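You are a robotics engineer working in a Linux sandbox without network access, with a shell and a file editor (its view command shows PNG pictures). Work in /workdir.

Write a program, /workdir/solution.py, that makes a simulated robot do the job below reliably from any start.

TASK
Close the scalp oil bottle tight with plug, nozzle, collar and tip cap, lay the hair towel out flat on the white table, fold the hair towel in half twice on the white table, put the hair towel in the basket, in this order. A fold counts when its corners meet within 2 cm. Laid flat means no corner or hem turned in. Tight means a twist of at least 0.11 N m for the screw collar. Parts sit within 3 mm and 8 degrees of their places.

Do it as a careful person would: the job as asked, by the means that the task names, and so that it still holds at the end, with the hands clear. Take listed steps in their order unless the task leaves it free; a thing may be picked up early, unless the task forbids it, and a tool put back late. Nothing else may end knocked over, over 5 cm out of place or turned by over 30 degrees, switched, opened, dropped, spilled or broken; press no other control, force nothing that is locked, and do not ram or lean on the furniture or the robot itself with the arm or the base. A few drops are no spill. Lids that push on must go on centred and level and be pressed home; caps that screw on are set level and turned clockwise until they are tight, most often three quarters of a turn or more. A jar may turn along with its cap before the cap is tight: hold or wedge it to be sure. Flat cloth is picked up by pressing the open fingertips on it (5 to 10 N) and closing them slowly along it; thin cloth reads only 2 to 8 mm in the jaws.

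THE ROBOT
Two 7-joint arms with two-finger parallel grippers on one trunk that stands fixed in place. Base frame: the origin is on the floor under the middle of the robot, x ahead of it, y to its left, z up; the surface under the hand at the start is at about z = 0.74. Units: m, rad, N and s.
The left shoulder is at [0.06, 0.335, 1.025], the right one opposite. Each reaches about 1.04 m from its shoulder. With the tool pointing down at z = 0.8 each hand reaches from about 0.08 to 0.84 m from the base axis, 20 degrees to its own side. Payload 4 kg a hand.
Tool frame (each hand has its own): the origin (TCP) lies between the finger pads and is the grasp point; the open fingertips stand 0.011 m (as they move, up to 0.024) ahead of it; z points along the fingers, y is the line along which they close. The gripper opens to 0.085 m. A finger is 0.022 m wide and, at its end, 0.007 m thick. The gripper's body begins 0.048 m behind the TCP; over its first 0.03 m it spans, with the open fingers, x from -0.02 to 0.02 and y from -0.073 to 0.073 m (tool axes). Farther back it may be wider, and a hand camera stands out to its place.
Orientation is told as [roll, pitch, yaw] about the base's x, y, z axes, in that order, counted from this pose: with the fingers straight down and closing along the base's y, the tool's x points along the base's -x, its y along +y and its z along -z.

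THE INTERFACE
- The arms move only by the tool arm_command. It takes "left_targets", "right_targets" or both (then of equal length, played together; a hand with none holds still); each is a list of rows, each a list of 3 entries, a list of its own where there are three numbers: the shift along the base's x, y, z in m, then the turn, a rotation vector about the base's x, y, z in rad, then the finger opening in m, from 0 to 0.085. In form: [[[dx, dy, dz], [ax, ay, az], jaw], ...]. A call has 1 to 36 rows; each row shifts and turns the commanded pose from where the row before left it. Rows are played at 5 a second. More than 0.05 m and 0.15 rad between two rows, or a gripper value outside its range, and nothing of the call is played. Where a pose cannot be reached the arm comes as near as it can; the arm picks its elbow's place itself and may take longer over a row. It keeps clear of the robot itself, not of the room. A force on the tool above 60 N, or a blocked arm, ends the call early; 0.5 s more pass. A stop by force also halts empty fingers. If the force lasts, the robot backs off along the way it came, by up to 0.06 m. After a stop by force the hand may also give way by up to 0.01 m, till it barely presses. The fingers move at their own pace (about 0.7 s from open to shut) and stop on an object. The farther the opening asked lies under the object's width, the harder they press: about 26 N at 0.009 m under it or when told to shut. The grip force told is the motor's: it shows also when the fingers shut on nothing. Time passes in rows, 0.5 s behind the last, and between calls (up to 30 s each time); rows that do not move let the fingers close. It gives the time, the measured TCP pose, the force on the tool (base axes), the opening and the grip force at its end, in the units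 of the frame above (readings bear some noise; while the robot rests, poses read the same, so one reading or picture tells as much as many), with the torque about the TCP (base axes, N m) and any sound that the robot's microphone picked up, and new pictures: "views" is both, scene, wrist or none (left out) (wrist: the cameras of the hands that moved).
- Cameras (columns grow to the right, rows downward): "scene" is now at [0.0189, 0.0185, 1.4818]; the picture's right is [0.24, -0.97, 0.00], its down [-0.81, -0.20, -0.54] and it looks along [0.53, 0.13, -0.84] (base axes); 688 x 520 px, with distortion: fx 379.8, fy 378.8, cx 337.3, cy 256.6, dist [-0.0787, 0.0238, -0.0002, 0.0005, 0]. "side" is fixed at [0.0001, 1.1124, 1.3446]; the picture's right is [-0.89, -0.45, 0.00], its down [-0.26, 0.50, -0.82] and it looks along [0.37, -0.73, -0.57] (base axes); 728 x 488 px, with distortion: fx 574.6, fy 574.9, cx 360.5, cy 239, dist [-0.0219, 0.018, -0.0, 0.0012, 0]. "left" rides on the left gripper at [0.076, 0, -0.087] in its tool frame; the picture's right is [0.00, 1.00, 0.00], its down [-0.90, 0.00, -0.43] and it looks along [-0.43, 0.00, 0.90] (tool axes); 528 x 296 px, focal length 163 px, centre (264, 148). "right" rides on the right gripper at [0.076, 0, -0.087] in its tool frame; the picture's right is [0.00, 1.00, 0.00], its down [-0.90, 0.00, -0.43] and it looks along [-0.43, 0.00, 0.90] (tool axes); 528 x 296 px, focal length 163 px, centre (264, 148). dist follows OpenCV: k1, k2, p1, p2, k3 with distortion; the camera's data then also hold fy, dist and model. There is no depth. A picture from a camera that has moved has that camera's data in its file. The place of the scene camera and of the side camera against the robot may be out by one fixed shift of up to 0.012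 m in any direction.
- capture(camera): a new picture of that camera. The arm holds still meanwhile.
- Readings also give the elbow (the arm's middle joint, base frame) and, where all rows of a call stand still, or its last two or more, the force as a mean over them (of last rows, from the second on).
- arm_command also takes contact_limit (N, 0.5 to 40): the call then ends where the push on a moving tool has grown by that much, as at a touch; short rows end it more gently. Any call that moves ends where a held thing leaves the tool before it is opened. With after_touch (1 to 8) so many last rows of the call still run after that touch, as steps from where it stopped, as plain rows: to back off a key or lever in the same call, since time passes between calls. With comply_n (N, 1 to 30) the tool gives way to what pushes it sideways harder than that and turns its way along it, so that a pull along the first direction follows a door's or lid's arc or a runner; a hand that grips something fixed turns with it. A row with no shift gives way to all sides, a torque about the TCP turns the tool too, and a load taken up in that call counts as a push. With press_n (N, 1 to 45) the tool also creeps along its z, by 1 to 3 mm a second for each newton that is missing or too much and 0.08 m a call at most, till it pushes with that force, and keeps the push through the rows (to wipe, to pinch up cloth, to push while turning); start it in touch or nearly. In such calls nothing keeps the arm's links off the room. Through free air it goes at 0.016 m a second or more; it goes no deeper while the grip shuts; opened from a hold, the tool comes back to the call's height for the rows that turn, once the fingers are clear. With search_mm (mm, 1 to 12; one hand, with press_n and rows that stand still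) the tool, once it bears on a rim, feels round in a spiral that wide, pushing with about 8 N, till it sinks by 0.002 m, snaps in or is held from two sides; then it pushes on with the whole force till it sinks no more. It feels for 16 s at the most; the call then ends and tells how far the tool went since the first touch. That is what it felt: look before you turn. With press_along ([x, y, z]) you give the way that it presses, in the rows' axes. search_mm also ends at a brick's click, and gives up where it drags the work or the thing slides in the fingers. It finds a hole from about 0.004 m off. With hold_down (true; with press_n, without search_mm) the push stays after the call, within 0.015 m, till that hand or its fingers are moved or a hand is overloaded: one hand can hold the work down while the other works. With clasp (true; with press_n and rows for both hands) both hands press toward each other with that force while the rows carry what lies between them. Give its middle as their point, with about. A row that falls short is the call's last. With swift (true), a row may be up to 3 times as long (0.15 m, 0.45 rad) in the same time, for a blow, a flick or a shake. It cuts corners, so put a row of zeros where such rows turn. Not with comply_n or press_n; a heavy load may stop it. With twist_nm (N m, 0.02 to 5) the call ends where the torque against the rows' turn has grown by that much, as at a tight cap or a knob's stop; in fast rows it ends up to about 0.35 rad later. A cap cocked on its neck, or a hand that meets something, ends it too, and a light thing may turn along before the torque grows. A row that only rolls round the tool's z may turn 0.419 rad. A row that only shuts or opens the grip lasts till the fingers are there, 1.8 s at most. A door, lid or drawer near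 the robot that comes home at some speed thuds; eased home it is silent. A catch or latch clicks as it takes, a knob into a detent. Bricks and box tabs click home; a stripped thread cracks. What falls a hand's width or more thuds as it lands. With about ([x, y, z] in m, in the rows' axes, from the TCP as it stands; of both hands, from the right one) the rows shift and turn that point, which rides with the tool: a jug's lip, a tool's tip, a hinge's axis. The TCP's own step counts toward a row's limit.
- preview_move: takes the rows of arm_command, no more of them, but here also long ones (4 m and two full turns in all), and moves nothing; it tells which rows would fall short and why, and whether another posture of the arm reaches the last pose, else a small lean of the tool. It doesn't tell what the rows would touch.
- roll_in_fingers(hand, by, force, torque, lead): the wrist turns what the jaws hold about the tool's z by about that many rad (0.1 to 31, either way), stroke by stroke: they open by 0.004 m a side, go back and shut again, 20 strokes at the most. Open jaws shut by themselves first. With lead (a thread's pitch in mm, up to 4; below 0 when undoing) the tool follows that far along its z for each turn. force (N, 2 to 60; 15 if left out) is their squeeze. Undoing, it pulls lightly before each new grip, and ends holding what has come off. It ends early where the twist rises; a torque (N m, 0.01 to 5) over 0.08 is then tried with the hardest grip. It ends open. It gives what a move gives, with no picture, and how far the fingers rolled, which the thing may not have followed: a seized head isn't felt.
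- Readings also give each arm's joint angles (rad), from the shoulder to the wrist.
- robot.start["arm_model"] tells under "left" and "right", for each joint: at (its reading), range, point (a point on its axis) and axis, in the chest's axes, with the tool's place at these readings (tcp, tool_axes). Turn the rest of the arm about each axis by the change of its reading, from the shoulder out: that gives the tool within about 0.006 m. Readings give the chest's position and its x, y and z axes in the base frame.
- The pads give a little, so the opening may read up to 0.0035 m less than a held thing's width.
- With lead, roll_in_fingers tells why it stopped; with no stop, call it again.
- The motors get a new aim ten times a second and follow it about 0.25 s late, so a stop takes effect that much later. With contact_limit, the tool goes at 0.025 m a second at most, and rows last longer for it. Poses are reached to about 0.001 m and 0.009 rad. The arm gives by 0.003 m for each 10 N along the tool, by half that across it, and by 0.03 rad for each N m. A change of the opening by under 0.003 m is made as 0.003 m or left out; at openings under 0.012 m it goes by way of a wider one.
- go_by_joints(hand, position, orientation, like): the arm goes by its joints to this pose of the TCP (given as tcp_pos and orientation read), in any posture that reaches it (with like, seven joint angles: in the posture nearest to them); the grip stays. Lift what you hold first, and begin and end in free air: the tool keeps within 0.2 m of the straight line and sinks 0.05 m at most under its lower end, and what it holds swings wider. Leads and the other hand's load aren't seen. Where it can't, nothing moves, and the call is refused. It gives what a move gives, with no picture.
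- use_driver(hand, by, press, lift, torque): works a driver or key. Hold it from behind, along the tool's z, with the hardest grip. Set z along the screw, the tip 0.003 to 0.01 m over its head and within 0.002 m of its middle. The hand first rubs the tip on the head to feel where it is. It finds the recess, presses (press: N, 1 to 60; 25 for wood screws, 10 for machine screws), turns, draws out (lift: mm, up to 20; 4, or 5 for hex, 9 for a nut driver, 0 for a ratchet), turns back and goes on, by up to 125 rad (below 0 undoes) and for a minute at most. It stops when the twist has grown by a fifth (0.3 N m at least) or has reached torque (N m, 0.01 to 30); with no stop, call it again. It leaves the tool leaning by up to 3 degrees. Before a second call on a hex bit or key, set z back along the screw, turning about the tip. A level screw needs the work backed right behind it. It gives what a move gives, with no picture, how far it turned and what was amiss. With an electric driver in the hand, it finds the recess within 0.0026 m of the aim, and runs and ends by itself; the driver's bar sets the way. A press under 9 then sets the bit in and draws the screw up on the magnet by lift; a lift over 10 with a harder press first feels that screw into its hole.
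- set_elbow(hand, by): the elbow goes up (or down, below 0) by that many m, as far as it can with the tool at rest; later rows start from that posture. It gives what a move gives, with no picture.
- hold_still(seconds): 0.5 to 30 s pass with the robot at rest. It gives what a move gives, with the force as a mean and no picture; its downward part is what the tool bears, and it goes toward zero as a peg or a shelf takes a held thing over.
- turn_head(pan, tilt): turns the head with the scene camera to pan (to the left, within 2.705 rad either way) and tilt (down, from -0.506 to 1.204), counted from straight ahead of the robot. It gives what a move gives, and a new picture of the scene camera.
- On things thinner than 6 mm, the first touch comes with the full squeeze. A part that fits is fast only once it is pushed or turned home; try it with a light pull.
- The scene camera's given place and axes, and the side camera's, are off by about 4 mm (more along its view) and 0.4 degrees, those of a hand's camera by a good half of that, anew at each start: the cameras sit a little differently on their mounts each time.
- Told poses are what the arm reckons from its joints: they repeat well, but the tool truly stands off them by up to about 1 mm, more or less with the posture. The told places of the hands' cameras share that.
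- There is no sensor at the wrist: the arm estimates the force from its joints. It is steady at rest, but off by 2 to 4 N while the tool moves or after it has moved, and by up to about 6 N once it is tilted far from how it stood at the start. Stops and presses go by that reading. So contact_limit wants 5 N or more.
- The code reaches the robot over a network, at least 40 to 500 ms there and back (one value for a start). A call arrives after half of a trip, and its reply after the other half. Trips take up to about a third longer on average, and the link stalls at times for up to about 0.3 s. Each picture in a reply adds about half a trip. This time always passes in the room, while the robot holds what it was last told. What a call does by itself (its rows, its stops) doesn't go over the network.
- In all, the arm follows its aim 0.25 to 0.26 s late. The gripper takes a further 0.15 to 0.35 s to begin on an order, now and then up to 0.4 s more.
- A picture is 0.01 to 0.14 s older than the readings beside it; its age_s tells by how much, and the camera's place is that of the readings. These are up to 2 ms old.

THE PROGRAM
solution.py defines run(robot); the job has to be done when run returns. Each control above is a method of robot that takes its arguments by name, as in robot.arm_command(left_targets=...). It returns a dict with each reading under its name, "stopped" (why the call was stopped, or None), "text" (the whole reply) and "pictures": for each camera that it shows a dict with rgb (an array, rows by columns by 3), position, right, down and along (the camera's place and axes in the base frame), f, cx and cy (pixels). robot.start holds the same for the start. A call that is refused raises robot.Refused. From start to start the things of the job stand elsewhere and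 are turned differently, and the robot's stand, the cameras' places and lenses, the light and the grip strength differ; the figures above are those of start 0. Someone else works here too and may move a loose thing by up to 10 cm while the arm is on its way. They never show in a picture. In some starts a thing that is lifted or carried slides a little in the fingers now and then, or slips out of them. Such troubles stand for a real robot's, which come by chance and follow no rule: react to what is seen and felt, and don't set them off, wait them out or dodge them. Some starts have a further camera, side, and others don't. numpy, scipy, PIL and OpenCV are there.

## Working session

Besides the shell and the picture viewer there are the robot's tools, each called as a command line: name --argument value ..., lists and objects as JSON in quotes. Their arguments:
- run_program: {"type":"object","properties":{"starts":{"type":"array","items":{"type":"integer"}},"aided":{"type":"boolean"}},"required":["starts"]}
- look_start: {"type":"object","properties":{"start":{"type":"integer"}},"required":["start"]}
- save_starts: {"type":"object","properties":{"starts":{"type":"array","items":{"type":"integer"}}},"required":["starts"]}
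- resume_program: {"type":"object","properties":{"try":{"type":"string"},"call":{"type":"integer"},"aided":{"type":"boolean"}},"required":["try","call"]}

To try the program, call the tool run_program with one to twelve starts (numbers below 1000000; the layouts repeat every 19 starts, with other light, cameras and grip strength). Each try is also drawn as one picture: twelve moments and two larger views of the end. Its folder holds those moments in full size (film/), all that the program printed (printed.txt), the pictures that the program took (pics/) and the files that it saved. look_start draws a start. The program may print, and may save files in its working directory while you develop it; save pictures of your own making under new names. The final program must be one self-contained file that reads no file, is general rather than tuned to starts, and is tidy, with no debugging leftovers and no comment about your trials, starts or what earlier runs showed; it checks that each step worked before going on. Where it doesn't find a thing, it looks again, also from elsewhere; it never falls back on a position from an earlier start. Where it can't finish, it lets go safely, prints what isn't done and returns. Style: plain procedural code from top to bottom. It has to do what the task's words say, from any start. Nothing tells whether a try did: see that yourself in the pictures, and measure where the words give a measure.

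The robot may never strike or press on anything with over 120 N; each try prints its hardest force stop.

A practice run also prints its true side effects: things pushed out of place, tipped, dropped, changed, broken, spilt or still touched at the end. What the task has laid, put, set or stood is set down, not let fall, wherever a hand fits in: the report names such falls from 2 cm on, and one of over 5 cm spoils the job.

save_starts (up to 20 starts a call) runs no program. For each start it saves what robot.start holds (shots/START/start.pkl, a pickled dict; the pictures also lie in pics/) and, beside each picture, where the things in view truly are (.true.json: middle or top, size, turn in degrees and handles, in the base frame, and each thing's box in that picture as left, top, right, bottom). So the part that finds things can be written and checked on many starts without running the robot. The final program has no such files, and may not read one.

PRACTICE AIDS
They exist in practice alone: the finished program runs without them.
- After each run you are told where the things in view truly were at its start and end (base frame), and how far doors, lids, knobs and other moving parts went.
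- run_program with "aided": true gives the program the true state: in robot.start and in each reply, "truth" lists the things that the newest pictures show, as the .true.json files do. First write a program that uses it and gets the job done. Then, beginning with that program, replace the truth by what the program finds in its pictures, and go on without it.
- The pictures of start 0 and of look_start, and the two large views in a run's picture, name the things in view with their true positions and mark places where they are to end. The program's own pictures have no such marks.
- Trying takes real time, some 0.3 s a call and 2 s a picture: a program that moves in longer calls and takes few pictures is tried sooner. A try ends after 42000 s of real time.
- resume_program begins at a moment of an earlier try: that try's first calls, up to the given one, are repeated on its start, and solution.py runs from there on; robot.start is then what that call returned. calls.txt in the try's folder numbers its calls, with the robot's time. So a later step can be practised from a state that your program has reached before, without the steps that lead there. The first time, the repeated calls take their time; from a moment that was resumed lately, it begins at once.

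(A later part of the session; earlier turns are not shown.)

run_program --starts '[0,1,2,3,4,5,6,7,10,14,15,17]' --aided true

```text
start 0: the program ran to its end; ended at 333 s after 97 calls; force stops 0; side effects: none; picture: runs/029_start0/film.png
truly, at the start (base frame, m): scalp oil bottle middle [0.564, 0.478, 0.794], turned -93.0 degrees; nozzle middle [0.492, 0.452, 0.763], turned -93.0 degrees; drip plug middle [0.496, 0.51, 0.753], turned -93.0 degrees; screw collar middle [0.431, 0.457, 0.753], turned -93.0 degrees; tip cap middle [0.436, 0.513, 0.752], turned -93.0 degrees; hair towel middle [0.529, 0.164, 0.766], its own corners [[0.596, 0.236, 0.743], [0.527, 0.178, 0.743], [0.398, 0.239, 0.743], [0.573, 0.116, 0.783]], 20% lying open; white table top [0.665, 0.172, 0.74], turned 90.0 degrees; towel basket top [0.495, -0.188, 0.744], turned -90.0 degrees; small yellow tray middle [0.504, 0.481, 0.745], turned -93.0 degrees; yellow t-shirt middle [0.722, 0.433, 0.772], its own corners (two of the hem, then the upper outer ends) [[0.801, 0.437, 0.741], [0.729, 0.429, 0.741], [0.673, 0.531, 0.741], [0.777, 0.356, 0.741]], the middle of its top edge [0.638, 0.456, 0.745], 21% lying open; basket middle [0.495, -0.188, 0.762], turned -90.0 degrees
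truly, at the end (base frame, m): scalp oil bottle middle [0.564, 0.478, 0.794], turned -93.0 degrees; nozzle middle [0.492, 0.452, 0.763], turned -93.0 degrees; drip plug middle [0.496, 0.51, 0.753], turned -93.0 degrees; screw collar middle [0.431, 0.457, 0.753], turned -93.0 degrees; tip cap middle [0.436, 0.513, 0.752], turned -93.0 degrees; hair towel middle [0.563, 0.143, 0.743], its own corners [[0.334, -0.005, 0.743], [0.341, 0.284, 0.748], [0.753, 0.293, 0.743], [0.751, -0.003, 0.743]], 96% lying open; white table top [0.665, 0.172, 0.74], turned 90.0 degrees; towel basket top [0.495, -0.188, 0.744], turned -90.0 degrees; basket middle [0.495, -0.188, 0.762], turned -90.0 degrees; small yellow tray middle [0.504, 0.481, 0.745], turned -93.0 degrees; yellow t-shirt middle [0.722, 0.433, 0.772], its own corners (two of the hem, then the upper outer ends) [[0.801, 0.437, 0.741], [0.729, 0.429, 0.741], [0.673, 0.531, 0.741], [0.777, 0.356, 0.741]], the middle of its top edge [0.638, 0.456, 0.745], 21% lying open; mini blender base middle [0.739, -0.103, 0.782], turned -90.0 degrees

start 1: the program ran to its end; ended at 232 s after 60 calls; force stops 0; side effects: none; picture: runs/029_start1/film.png
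truly, at the start (base frame, m): scalp oil bottle middle [0.496, 0.366, 0.794], turned -94.0 degrees; nozzle middle [0.424, 0.341, 0.763], turned -94.0 degrees; drip plug middle [0.428, 0.399, 0.753], turned -94.0 degrees; screw collar middle [0.362, 0.348, 0.753], turned -94.0 degrees; tip cap middle [0.368, 0.403, 0.752], turned -94.0 degrees; hair towel middle [0.529, 0.064, 0.766], its own corners [[0.596, 0.136, 0.743], [0.527, 0.078, 0.743], [0.398, 0.139, 0.743], [0.573, 0.016, 0.783]], 20% lying open; white table top [0.665, 0.072, 0.74], turned 90.0 degrees; towel basket top [0.495, -0.288, 0.744], turned -90.0 degrees; small yellow tray middle [0.436, 0.371, 0.745], turned -94.0 degrees; basket middle [0.495, -0.288, 0.762], turned -90.0 degrees
truly, at the end (base frame, m): scalp oil bottle middle [0.496, 0.366, 0.794], turned -94.0 degrees; nozzle middle [0.424, 0.341, 0.763], turned -94.0 degrees; drip plug middle [0.428, 0.399, 0.753], turned -94.0 degrees; screw collar middle [0.362, 0.348, 0.753], turned -94.0 degrees; tip cap middle [0.368, 0.403, 0.752], turned -94.0 degrees; hair towel middle [0.57, 0.04, 0.743], its own corners [[0.35, -0.112, 0.743], [0.342, 0.184, 0.746], [0.788, 0.189, 0.743], [0.792, -0.101, 0.743]], 100% lying open; white table top [0.665, 0.072, 0.74], turned 90.0 degrees; towel basket top [0.495, -0.288, 0.744], turned -90.0 degrees; mini blender base middle [0.739, -0.203, 0.782], turned -90.0 degrees; leaflet middle [0.924, -0.168, 0.873], turned -90.0 degrees; yellow t-shirt middle [0.722, 0.333, 0.772], its own corners (two of the hem, then the upper outer ends) [[0.801, 0.337, 0.741], [0.729, 0.329, 0.741], [0.673, 0.431, 0.741], [0.777, 0.256, 0.741]], the middle of its top edge [0.638, 0.356, 0.745], 21% lying open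; leaflet middle [0.924, 0.312, 0.873], turned -90.0 degrees; basket middle [0.495, -0.288, 0.762], turned -90.0 degrees; small yellow tray middle [0.436, 0.371, 0.745], turned -94.0 degrees

start 2: the program ran to its end; ended at 328 s after 94 calls; force stops 0; side effects: none; picture: runs/029_start2/film.png
truly, at the start (base frame, m): scalp oil bottle middle [0.469, 0.514, 0.794], turned -94.0 degrees; nozzle middle [0.397, 0.489, 0.763], turned -94.0 degrees; drip plug middle [0.401, 0.547, 0.753], turned -94.0 degrees; screw collar middle [0.336, 0.495, 0.753], turned -94.0 degrees; tip cap middle [0.341, 0.551, 0.752], turned -94.0 degrees; hair towel middle [0.479, 0.214, 0.766], its own corners [[0.546, 0.286, 0.743], [0.477, 0.228, 0.743], [0.348, 0.289, 0.743], [0.523, 0.166, 0.783]], 20% lying open; white table top [0.615, 0.222, 0.74], turned 90.0 degrees; towel basket top [0.445, -0.138, 0.744], turned -90.0 degrees; basket middle [0.445, -0.138, 0.762], turned -90.0 degrees; small yellow tray middle [0.409, 0.518, 0.745], turned -94.0 degrees
truly, at the end (base frame, m): scalp oil bottle middle [0.469, 0.514, 0.794], turned -94.0 degrees; nozzle middle [0.397, 0.489, 0.763], turned -94.0 degrees; drip plug middle [0.401, 0.547, 0.753], turned -94.0 degrees; screw collar middle [0.336, 0.495, 0.753], turned -94.0 degrees; tip cap middle [0.341, 0.551, 0.752], turned -94.0 degrees; hair towel middle [0.517, 0.21, 0.746], its own corners [[0.288, 0.072, 0.743], [0.292, 0.332, 0.743], [0.743, 0.336, 0.743], [0.745, 0.072, 0.743]], 90% lying open; white table top [0.615, 0.222, 0.74], turned 90.0 degrees; towel basket top [0.445, -0.138, 0.744], turned -90.0 degrees; yellow t-shirt middle [0.672, 0.479, 0.769], its own corners (two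 of the hem, then the upper outer ends) [[0.751, 0.487, 0.741], [0.679, 0.479, 0.741], [0.622, 0.581, 0.741], [0.727, 0.406, 0.741]], the middle of its top edge [0.588, 0.506, 0.745], 20% lying open; leaflet middle [0.874, 0.462, 0.873], turned -90.0 degrees; small yellow tray middle [0.409, 0.518, 0.745], turned -94.0 degrees; leaflet middle [0.874, -0.018, 0.873], turned -90.0 degrees; mini blender base middle [0.689, -0.053, 0.782], turned -90.0 degrees

start 3: the program ran to its end; ended at 284 s after 81 calls; force stops 0; side effects: none; picture: runs/029_start3/film.png
truly, at the start (base frame, m): scalp oil bottle middle [0.544, 0.415, 0.794], turned -101.0 degrees; nozzle middle [0.47, 0.398, 0.763], turned -101.0 degrees; drip plug middle [0.48, 0.455, 0.753], turned -101.0 degrees; screw collar middle [0.409, 0.412, 0.753], turned -101.0 degrees; tip cap middle [0.421, 0.466, 0.752], turned -101.0 degrees; hair towel middle [0.529, 0.114, 0.766], its own corners [[0.596, 0.186, 0.743], [0.527, 0.128, 0.743], [0.398, 0.189, 0.743], [0.573, 0.066, 0.783]], 20% lying open; white table top [0.665, 0.122, 0.74], turned 90.0 degrees; towel basket top [0.495, -0.238, 0.744], turned -90.0 degrees; small yellow tray middle [0.485, 0.426, 0.745], turned -101.0 degrees; yellow t-shirt middle [0.722, 0.383, 0.772], its own corners (two of the hem, then the upper outer ends) [[0.801, 0.388, 0.741], [0.729, 0.379, 0.741], [0.673, 0.481, 0.741], [0.777, 0.306, 0.741]], the middle of its top edge [0.638, 0.406, 0.745], 21% lying open; basket middle [0.495, -0.238, 0.762], turned -90.0 degrees
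truly, at the end (base frame, m): scalp oil bottle middle [0.544, 0.415, 0.794], turned -101.0 degrees; nozzle middle [0.47, 0.398, 0.763], turned -101.0 degrees; drip plug middle [0.48, 0.455, 0.753], turned -101.0 degrees; screw collar middle [0.409, 0.412, 0.753], turned -101.0 degrees; tip cap middle [0.421, 0.466, 0.752], turned -101.0 degrees; hair towel middle [0.587, 0.094, 0.743], its own corners [[0.366, -0.059, 0.743], [0.362, 0.24, 0.743], [0.801, 0.242, 0.743], [0.801, -0.049, 0.743]], 98% lying open; white table top [0.665, 0.122, 0.74], turned 90.0 degrees; towel basket top [0.495, -0.238, 0.744], turned -90.0 degrees; mini blender base middle [0.739, -0.153, 0.782], turned -90.0 degrees; leaflet middle [0.924, -0.118, 0.873], turned -90.0 degrees; yellow t-shirt middle [0.722, 0.383, 0.772], its own corners (two of the hem, then the upper outer ends) [[0.801, 0.388, 0.741], [0.729, 0.379, 0.741], [0.673, 0.481, 0.741], [0.777, 0.306, 0.741]], the middle of its top edge [0.638, 0.406, 0.745], 21% lying open; leaflet middle [0.924, 0.362, 0.873], turned -90.0 degrees; basket middle [0.495, -0.238, 0.762], turned -90.0 degrees; small yellow tray middle [0.485, 0.426, 0.745], turned -101.0 degrees

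start 4: the program ran to its end; ended at 365 s after 96 calls; force stops 0; side effects: none; picture: runs/029_start4/film.png
truly, at the start (base frame, m): scalp oil bottle middle [0.519, 0.526, 0.794], turned -94.0 degrees; nozzle middle [0.446, 0.501, 0.763], turned -94.0 degrees; drip plug middle [0.451, 0.559, 0.753], turned -94.0 degrees; screw collar middle [0.385, 0.508, 0.753], turned -94.0 degrees; tip cap middle [0.391, 0.564, 0.752], turned -94.0 degrees; hair towel middle [0.529, 0.214, 0.766], its own corners [[0.596, 0.286, 0.743], [0.527, 0.228, 0.743], [0.398, 0.289, 0.743], [0.573, 0.166, 0.783]], 20% lying open; white table top [0.665, 0.222, 0.74], turned 90.0 degrees; towel basket top [0.495, -0.138, 0.744], turned -90.0 degrees; basket middle [0.495, -0.138, 0.762], turned -90.0 degrees; small yellow tray middle [0.459, 0.53, 0.745], turned -94.0 degrees; yellow t-shirt middle [0.722, 0.483, 0.772], its own corners (two of the hem, then the upper outer ends) [[0.801, 0.487, 0.741], [0.729, 0.479, 0.741], [0.673, 0.581, 0.741], [0.777, 0.406, 0.741]], the middle of its top edge [0.638, 0.506, 0.745], 21% lying open
truly, at the end (base frame, m): scalp oil bottle middle [0.519, 0.526, 0.794], turned -94.0 degrees; nozzle middle [0.446, 0.501, 0.763], turned -94.0 degrees; drip plug middle [0.451, 0.559, 0.753], turned -94.0 degrees; screw collar middle [0.385, 0.508, 0.753], turned -94.0 degrees; tip cap middle [0.391, 0.564, 0.752], turned -94.0 degrees; hair towel middle [0.544, 0.191, 0.743], its own corners [[0.319, 0.046, 0.743], [0.319, 0.336, 0.748], [0.734, 0.337, 0.743], [0.733, 0.044, 0.743]], 96% lying open; white table top [0.665, 0.222, 0.74], turned 90.0 degrees; towel basket top [0.495, -0.138, 0.744], turned -90.0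 degrees; small yellow tray middle [0.459, 0.53, 0.745], turned -94.0 degrees; basket middle [0.495, -0.138, 0.762], turned -90.0 degrees; yellow t-shirt middle [0.722, 0.483, 0.772], its own corners (two of the hem, then the upper outer ends) [[0.801, 0.487, 0.741], [0.729, 0.479, 0.741], [0.673, 0.581, 0.741], [0.777, 0.406, 0.741]], the middle of its top edge [0.638, 0.506, 0.745], 21% lying open; mini blender base middle [0.739, -0.053, 0.782], turned -90.0 degrees

start 5: the program ran to its end; ended at 275 s after 73 calls; force stops 0; side effects: none; picture: runs/029_start5/film.png
truly, at the start (base frame, m): scalp oil bottle middle [0.56, 0.626, 0.794], turned -64.0 degrees; nozzle middle [0.51, 0.569, 0.763], turned -64.0 degrees; drip plug middle [0.485, 0.621, 0.753], turned -64.0 degrees; screw collar middle [0.453, 0.544, 0.753], turned -64.0 degrees; tip cap middle [0.431, 0.595, 0.752], turned -64.0 degrees; hair towel middle [0.579, 0.264, 0.766], its own corners [[0.646, 0.336, 0.743], [0.577, 0.278, 0.743], [0.448, 0.339, 0.743], [0.623, 0.216, 0.783]], 20% lying open; white table top [0.715, 0.272, 0.74], turned 90.0 degrees; towel basket top [0.545, -0.088, 0.744], turned -90.0 degrees; small yellow tray middle [0.506, 0.6, 0.745], turned -64.0 degrees; basket middle [0.545, -0.088, 0.762], turned -90.0 degrees; yellow t-shirt middle [0.772, 0.533, 0.772], its own corners (two of the hem, then the upper outer ends) [[0.851, 0.538, 0.741], [0.779, 0.529, 0.741], [0.723, 0.631, 0.741], [0.827, 0.456, 0.741]], the middle of its top edge [0.688, 0.556, 0.745], 21% lying open
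truly, at the end (base frame, m): scalp oil bottle middle [0.56, 0.626, 0.794], turned -64.0 degrees; nozzle middle [0.51, 0.569, 0.763], turned -64.0 degrees; drip plug middle [0.485, 0.621, 0.753], turned -64.0 degrees; screw collar middle [0.453, 0.544, 0.753], turned -64.0 degrees; tip cap middle [0.431, 0.595, 0.752], turned -64.0 degrees; hair towel middle [0.675, 0.265, 0.745], its own corners [[0.458, 0.116, 0.743], [0.458, 0.318, 0.743], [0.876, 0.419, 0.743], [0.876, 0.129, 0.743]], 84% lying open; white table top [0.715, 0.272, 0.74], turned 90.0 degrees; towel basket top [0.545, -0.088, 0.744], turned -90.0 degrees; yellow t-shirt middle [0.772, 0.532, 0.771], its own corners (two of the hem, then the upper outer ends) [[0.851, 0.538, 0.741], [0.779, 0.529, 0.741], [0.723, 0.631, 0.741], [0.827, 0.456, 0.741]], the middle of its top edge [0.688, 0.556, 0.745], 21% lying open; mini blender base middle [0.789, -0.003, 0.782], turned -90.0 degrees; leaflet middle [0.974, 0.032, 0.873], turned -90.0 degrees; leaflet middle [0.974, 0.512, 0.873], turned -90.0 degrees; basket middle [0.545, -0.088, 0.762], turned -90.0 degrees; small yellow tray middle [0.506, 0.6, 0.745], turned -64.0 degrees

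start 6: the program ran to its end; ended at 175 s after 49 calls; force stops 0; side effects: none; picture: runs/029_start6/film.png
truly, at the start (base frame, m): scalp oil bottle middle [0.557, 0.481, 0.794], turned -91.0 degrees; nozzle middle [0.487, 0.452, 0.763], turned -91.0 degrees; drip plug middle [0.488, 0.51, 0.753], turned -91.0 degrees; screw collar middle [0.425, 0.455, 0.753], turned -91.0 degrees; tip cap middle [0.428, 0.511, 0.752], turned -91.0 degrees; hair towel middle [0.529, 0.164, 0.766], its own corners [[0.596, 0.236, 0.743], [0.527, 0.178, 0.743], [0.398, 0.239, 0.743], [0.573, 0.116, 0.783]], 20% lying open; white table top [0.665, 0.172, 0.74], turned 90.0 degrees; towel basket top [0.495, -0.188, 0.744], turned -90.0 degrees; basket middle [0.495, -0.188, 0.762], turned -90.0 degrees; small yellow tray middle [0.497, 0.482, 0.745], turned -91.0 degrees
truly, at the end (base frame, m): scalp oil bottle middle [0.557, 0.481, 0.794], turned -91.0 degrees; nozzle middle [0.487, 0.452, 0.763], turned -91.0 degrees; drip plug middle [0.488, 0.51, 0.753], turned -91.0 degrees; screw collar middle [0.425, 0.455, 0.753], turned -91.0 degrees; tip cap middle [0.428, 0.511, 0.752], turned -91.0 degrees; hair towel middle [0.598, 0.147, 0.743], its own corners [[0.376, -0.008, 0.743], [0.369, 0.289, 0.746], [0.821, 0.3, 0.743], [0.827, 0.011, 0.743]], 100% lying open; white table top [0.665, 0.172, 0.74], turned 90.0 degrees; towel basket top [0.495, -0.188, 0.744], turned -90.0 degrees; mini blender base middle [0.739, -0.103, 0.782], turned -90.0 degrees; leaflet middle [0.924, -0.068, 0.873], turned -90.0 degrees; leaflet middle [0.924, 0.412, 0.873], turned -90.0 degrees; yellow t-shirt middle [0.722, 0.433, 0.772], its own corners (two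 of the hem, then the upper outer ends) [[0.801, 0.438, 0.741], [0.729, 0.429, 0.741], [0.673, 0.531, 0.741], [0.777, 0.356, 0.741]], the middle of its top edge [0.638, 0.456, 0.745], 21% lying open; basket middle [0.495, -0.188, 0.762], turned -90.0 degrees; small yellow tray middle [0.497, 0.482, 0.745], turned -91.0 degrees

start 7: the program ran to its end; ended at 309 s after 90 calls; force stops 0; side effects: none; picture: runs/029_start7/film.png
truly, at the start (base frame, m): scalp oil bottle middle [0.492, 0.481, 0.794], turned -86.0 degrees; nozzle middle [0.424, 0.446, 0.763], turned -86.0 degrees; drip plug middle [0.42, 0.503, 0.753], turned -86.0 degrees; screw collar middle [0.362, 0.443, 0.753], turned -86.0 degrees; tip cap middle [0.36, 0.499, 0.752], turned -86.0 degrees; hair towel middle [0.479, 0.164, 0.766], its own corners [[0.546, 0.236, 0.743], [0.477, 0.178, 0.743], [0.348, 0.239, 0.743], [0.523, 0.116, 0.783]], 20% lying open; white table top [0.615, 0.172, 0.74], turned 90.0 degrees; towel basket top [0.445, -0.188, 0.744], turned -90.0 degrees; small yellow tray middle [0.432, 0.476, 0.745], turned -86.0 degrees; yellow t-shirt middle [0.672, 0.433, 0.772], its own corners (two of the hem, then the upper outer ends) [[0.751, 0.437, 0.741], [0.679, 0.429, 0.741], [0.623, 0.531, 0.741], [0.727, 0.356, 0.741]], the middle of its top edge [0.588, 0.456, 0.745], 21% lying open; basket middle [0.445, -0.188, 0.762], turned -90.0 degrees
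truly, at the end (base frame, m): scalp oil bottle middle [0.492, 0.481, 0.794], turned -86.0 degrees; nozzle middle [0.424, 0.446, 0.763], turned -86.0 degrees; drip plug middle [0.42, 0.503, 0.753], turned -86.0 degrees; screw collar middle [0.362, 0.443, 0.753], turned -86.0 degrees; tip cap middle [0.36, 0.499, 0.752], turned -86.0 degrees; hair towel middle [0.442, -0.201, 0.777], its own corners [[0.355, -0.161, 0.824], [0.34, -0.138, 0.782], [0.314, -0.167, 0.809], [0.386, -0.141, 0.799]], 23% lying open; white table top [0.615, 0.172, 0.74], turned 90.0 degrees; towel basket top [0.449, -0.279, 0.744], turned -88.0 degrees; basket middle [0.449, -0.279, 0.762], turned -88.0 degrees; small yellow tray middle [0.432, 0.476, 0.745], turned -86.0 degrees; yellow t-shirt middle [0.672, 0.43, 0.77], its own corners (two of the hem, then the upper outer ends) [[0.751, 0.437, 0.741], [0.679, 0.429, 0.741], [0.623, 0.531, 0.741], [0.727, 0.356, 0.741]], the middle of its top edge [0.588, 0.456, 0.745], 20% lying open; mini blender base middle [0.689, -0.103, 0.782], turned -90.0 degrees; brush cushion middle [0.533, -0.547, 0.746], turned -5.0 degrees

start 10: the program ran to its end; ended at 335 s after 89 calls; force stops 0; side effects: none; picture: runs/029_start10/film.png
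truly, at the start (base frame, m): scalp oil bottle middle [0.5, 0.528, 0.794], turned -98.0 degrees; nozzle middle [0.427, 0.508, 0.763], turned -98.0 degrees; drip plug middle [0.435, 0.565, 0.753], turned -98.0 degrees; screw collar middle [0.366, 0.518, 0.753], turned -98.0 degrees; tip cap middle [0.375, 0.574, 0.752], turned -98.0 degrees; hair towel middle [0.529, 0.214, 0.766], its own corners [[0.596, 0.286, 0.743], [0.527, 0.228, 0.743], [0.398, 0.289, 0.743], [0.573, 0.166, 0.783]], 20% lying open; white table top [0.665, 0.222, 0.74], turned 90.0 degrees; towel basket top [0.495, -0.138, 0.744], turned -90.0 degrees; basket middle [0.495, -0.138, 0.762], turned -90.0 degrees
truly, at the end (base frame, m): scalp oil bottle middle [0.5, 0.528, 0.794], turned -98.0 degrees; nozzle middle [0.427, 0.508, 0.763], turned -98.0 degrees; drip plug middle [0.435, 0.565, 0.753], turned -98.0 degrees; screw collar middle [0.366, 0.518, 0.753], turned -98.0 degrees; tip cap middle [0.375, 0.574, 0.752], turned -98.0 degrees; hair towel middle [0.547, 0.187, 0.745], its own corners [[0.388, 0.04, 0.743], [0.348, 0.324, 0.743], [0.732, 0.336, 0.743], [0.731, 0.04, 0.743]], 87% lying open; white table top [0.665, 0.222, 0.74], turned 90.0 degrees; towel basket top [0.495, -0.138, 0.744], turned -90.0 degrees; basket middle [0.495, -0.138, 0.762], turned -90.0 degrees; small yellow tray middle [0.441, 0.536, 0.745], turned -98.0 degrees; yellow t-shirt middle [0.722, 0.483, 0.772], its own corners (two of the hem, then the upper outer ends) [[0.801, 0.487, 0.741], [0.729, 0.479, 0.741], [0.673, 0.581, 0.741], [0.777, 0.406, 0.741]], the middle of its top edge [0.638, 0.506, 0.745], 21% lying open; mini blender base middle [0.739, -0.053, 0.782], turned -90.0 degrees

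start 14: the program ran to its end; ended at 326 s after 89 calls; force stops 0; side effects: none; picture: runs/029_start14/film.png
truly, at the start (base frame, m): scalp oil bottle middle [0.64, 0.533, 0.794], turned -86.0 degrees; nozzle middle [0.572, 0.497, 0.763], turned -86.0 degrees; drip plug middle [0.568, 0.555, 0.753], turned -86.0 degrees; screw collar middle [0.51, 0.495, 0.753], turned -86.0 degrees; tip cap middle [0.508, 0.551, 0.752], turned -86.0 degrees; hair towel middle [0.629, 0.214, 0.766], its own corners [[0.696, 0.286, 0.743], [0.627, 0.228, 0.743], [0.498, 0.289, 0.743], [0.673, 0.166, 0.783]], 20% lying open; white table top [0.765, 0.222, 0.74], turned 90.0 degrees; towel basket top [0.595, -0.138, 0.744], turned -90.0 degrees; small yellow tray middle [0.58, 0.528, 0.745], turned -86.0 degrees; basket middle [0.595, -0.138, 0.762], turned -90.0 degrees
truly, at the end (base frame, m): scalp oil bottle middle [0.64, 0.533, 0.794], turned -86.0 degrees; nozzle middle [0.572, 0.497, 0.763], turned -86.0 degrees; drip plug middle [0.568, 0.555, 0.753], turned -86.0 degrees; screw collar middle [0.51, 0.495, 0.753], turned -86.0 degrees; tip cap middle [0.508, 0.551, 0.752], turned -86.0 degrees; hair towel middle [0.644, 0.201, 0.747], its own corners [[0.425, 0.073, 0.769], [0.448, 0.334, 0.743], [0.877, 0.224, 0.743], [0.791, 0.295, 0.756]], 61% lying open; white table top [0.765, 0.222, 0.74], turned 90.0 degrees; towel basket top [0.595, -0.138, 0.744], turned -90.0 degrees; yellow t-shirt middle [0.823, 0.48, 0.77], its own corners (two of the hem, then the upper outer ends) [[0.901, 0.487, 0.741], [0.829, 0.479, 0.741], [0.773, 0.581, 0.741], [0.877, 0.406, 0.741]], the middle of its top edge [0.738, 0.506, 0.745], 20% lying open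; small yellow tray middle [0.58, 0.528, 0.745], turned -86.0 degrees; mini blender base middle [0.839, -0.053, 0.782], turned -90.0 degrees; leaflet middle [1.024, 0.462, 0.873], turned -90.0 degrees; leaflet middle [1.024, -0.018, 0.873], turned -90.0 degrees

start 15: the program ran to its end; ended at 261 s after 78 calls; force stops 0; side effects: none; picture: runs/029_start15/film.png
truly, at the start (base frame, m): scalp oil bottle middle [0.548, 0.555, 0.794], turned -101.0 degrees; nozzle middle [0.474, 0.54, 0.763], turned -101.0 degrees; drip plug middle [0.485, 0.597, 0.753], turned -101.0 degrees; screw collar middle [0.413, 0.554, 0.753], turned -101.0 degrees; tip cap middle [0.427, 0.609, 0.752], turned -101.0 degrees; hair towel middle [0.529, 0.264, 0.766], its own corners [[0.596, 0.336, 0.743], [0.527, 0.278, 0.743], [0.398, 0.339, 0.743], [0.573, 0.216, 0.783]], 20% lying open; towel basket top [0.495, -0.088, 0.744], turned -90.0 degrees; small yellow tray middle [0.49, 0.567, 0.745], turned -101.0 degrees; basket middle [0.495, -0.088, 0.762], turned -90.0 degrees
truly, at the end (base frame, m): scalp oil bottle middle [0.548, 0.555, 0.794], turned -101.0 degrees; nozzle middle [0.474, 0.54, 0.763], turned -101.0 degrees; drip plug middle [0.485, 0.597, 0.753], turned -101.0 degrees; screw collar middle [0.413, 0.554, 0.753], turned -101.0 degrees; tip cap middle [0.427, 0.609, 0.752], turned -101.0 degrees; hair towel middle [0.54, 0.275, 0.747], its own corners [[0.358, 0.322, 0.743], [0.347, 0.079, 0.76], [0.554, 0.465, 0.749], [0.798, 0.365, 0.752]], 57% lying open; white table top [0.665, 0.272, 0.74], turned 90.0 degrees; towel basket top [0.495, -0.088, 0.744], turned -90.0 degrees; yellow t-shirt middle [0.724, 0.528, 0.769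], its own corners (two of the hem, then the upper outer ends) [[0.801, 0.537, 0.741], [0.729, 0.529, 0.741], [0.673, 0.631, 0.741], [0.787, 0.444, 0.741]], the middle of its top edge [0.637, 0.555, 0.745], 21% lying open; leaflet middle [0.924, 0.512, 0.873], turned -90.0 degrees; basket middle [0.495, -0.088, 0.762], turned -90.0 degrees; small yellow tray middle [0.49, 0.567, 0.745], turned -101.0 degrees; leaflet middle [0.924, 0.032, 0.873], turned -90.0 degrees; mini blender base middle [0.739, -0.003, 0.782], turned -90.0 degrees

start 17: the program crashed; ended at 112 s after 31 calls; force stops 0; side effects: none; picture: runs/029_start17/film.png
truly, at the start (base frame, m): scalp oil bottle middle [0.614, 0.529, 0.794], turned -92.0 degrees; nozzle middle [0.543, 0.501, 0.763], turned -92.0 degrees; drip plug middle [0.544, 0.559, 0.753], turned -92.0 degrees; screw collar middle [0.481, 0.505, 0.753], turned -92.0 degrees; tip cap middle [0.484, 0.561, 0.752], turned -92.0 degrees; hair towel middle [0.629, 0.214, 0.766], its own corners [[0.696, 0.286, 0.743], [0.627, 0.228, 0.743], [0.498, 0.289, 0.743], [0.673, 0.166, 0.783]], 20% lying open; white table top [0.765, 0.222, 0.74], turned 90.0 degrees; towel basket top [0.595, -0.138, 0.744], turned -90.0 degrees; small yellow tray middle [0.554, 0.531, 0.745], turned -92.0 degrees; basket middle [0.595, -0.138, 0.762], turned -90.0 degrees; yellow t-shirt middle [0.822, 0.483, 0.772], its own corners (two of the hem, then the upper outer ends) [[0.901, 0.487, 0.741], [0.829, 0.479, 0.741], [0.773, 0.581, 0.741], [0.877, 0.406, 0.741]], the middle of its top edge [0.738, 0.506, 0.745], 21% lying open
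truly, at the end (base frame, m): scalp oil bottle middle [0.614, 0.529, 0.794], turned -92.0 degrees; nozzle middle [0.543, 0.501, 0.763], turned -92.0 degrees; drip plug middle [0.544, 0.559, 0.753], turned -92.0 degrees; screw collar middle [0.481, 0.505, 0.753], turned -92.0 degrees; tip cap middle [0.484, 0.561, 0.752], turned -92.0 degrees; hair towel middle [0.647, 0.218, 0.749], its own corners [[0.445, 0.064, 0.77], [0.434, 0.272, 0.745], [0.858, 0.386, 0.748], [0.696, 0.339, 0.743]], 58% lying open; white table top [0.765, 0.222, 0.74], turned 90.0 degrees; towel basket top [0.595, -0.138, 0.744], turned -90.0 degrees; yellow t-shirt middle [0.822, 0.481, 0.771], its own corners (two of the hem, then the upper outer ends) [[0.901, 0.487, 0.741], [0.829, 0.479, 0.741], [0.773, 0.581, 0.741], [0.877, 0.406, 0.741]], the middle of its top edge [0.738, 0.506, 0.745], 20% lying open; leaflet middle [1.024, 0.462, 0.873], turned -90.0 degrees; small yellow tray middle [0.554, 0.531, 0.745], turned -92.0 degrees; basket middle [0.595, -0.138, 0.762], turned -90.0 degrees; leaflet middle [1.024, -0.018, 0.873], turned -90.0 degrees; mini blender base middle [0.839, -0.053, 0.782], turned -90.0 degrees
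Traceback (most recent call last):
  File "solution.py", line 662, in run
    outline = flatten(robot)
  File "solution.py", line 531, in flatten
    done = lay_by_hem(robot, hem, V["depth"] + 0.005 * misses)
  File "solution.py", line 510, in lay_by_hem
    return relay(robot, grips, hem["body"], tail, trail, full_lay(hem["leg"] - 0.03, 0.015), wider=0.0 if hem["clean"] else 0.01)
  File "solution.py", line 485, in relay
    hold = take_up(robot, grips, body, trail, tail - way[0][0] * toward(trail), way[0][1] - 0.025, rise, layers, wider)
  File "solution.py", line 444, in take_up
    hold = take_hold(robot, grips, start, turn, layers, wider)
  File "solution.py", line 431, in take_hold
    pinch(robot, {hand: pose_at(hand, (*xy, TABLE + height), yaws[hand]) for hand, (xy, _) in grips.items()}, jaw, press)
    ~~~~~^^^^^^^^^^^^^^^^^^^^^^^^^^^^^^^^^^^^^^^^^^^^^^^^^^^^^^^^^^^^^^^^^^^^^^^^^^^^^^^^^^^^^^^^^^^^^^^^^^^^^^^^^^^^^^^^
  File "solution.py", line 397, in pinch
    if not play(robot, {hand: [still(gap)[0] for gap in gaps] for hand in poses}, press_n=press)["stopped"]:
           ~~~~^^^^^^^^^^^^^^^^^^^^^^^^^^^^^^^^^^^^^^^^^^^^^^^^^^^^^^^^^^^^^^^^^^^^^^^^^^^^^^^^^
  File "solution.py", line 111, in play
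    return reply
           ^^^^^
UnboundLocalError: cannot access local variable 'reply' where it is not associated with a value
```

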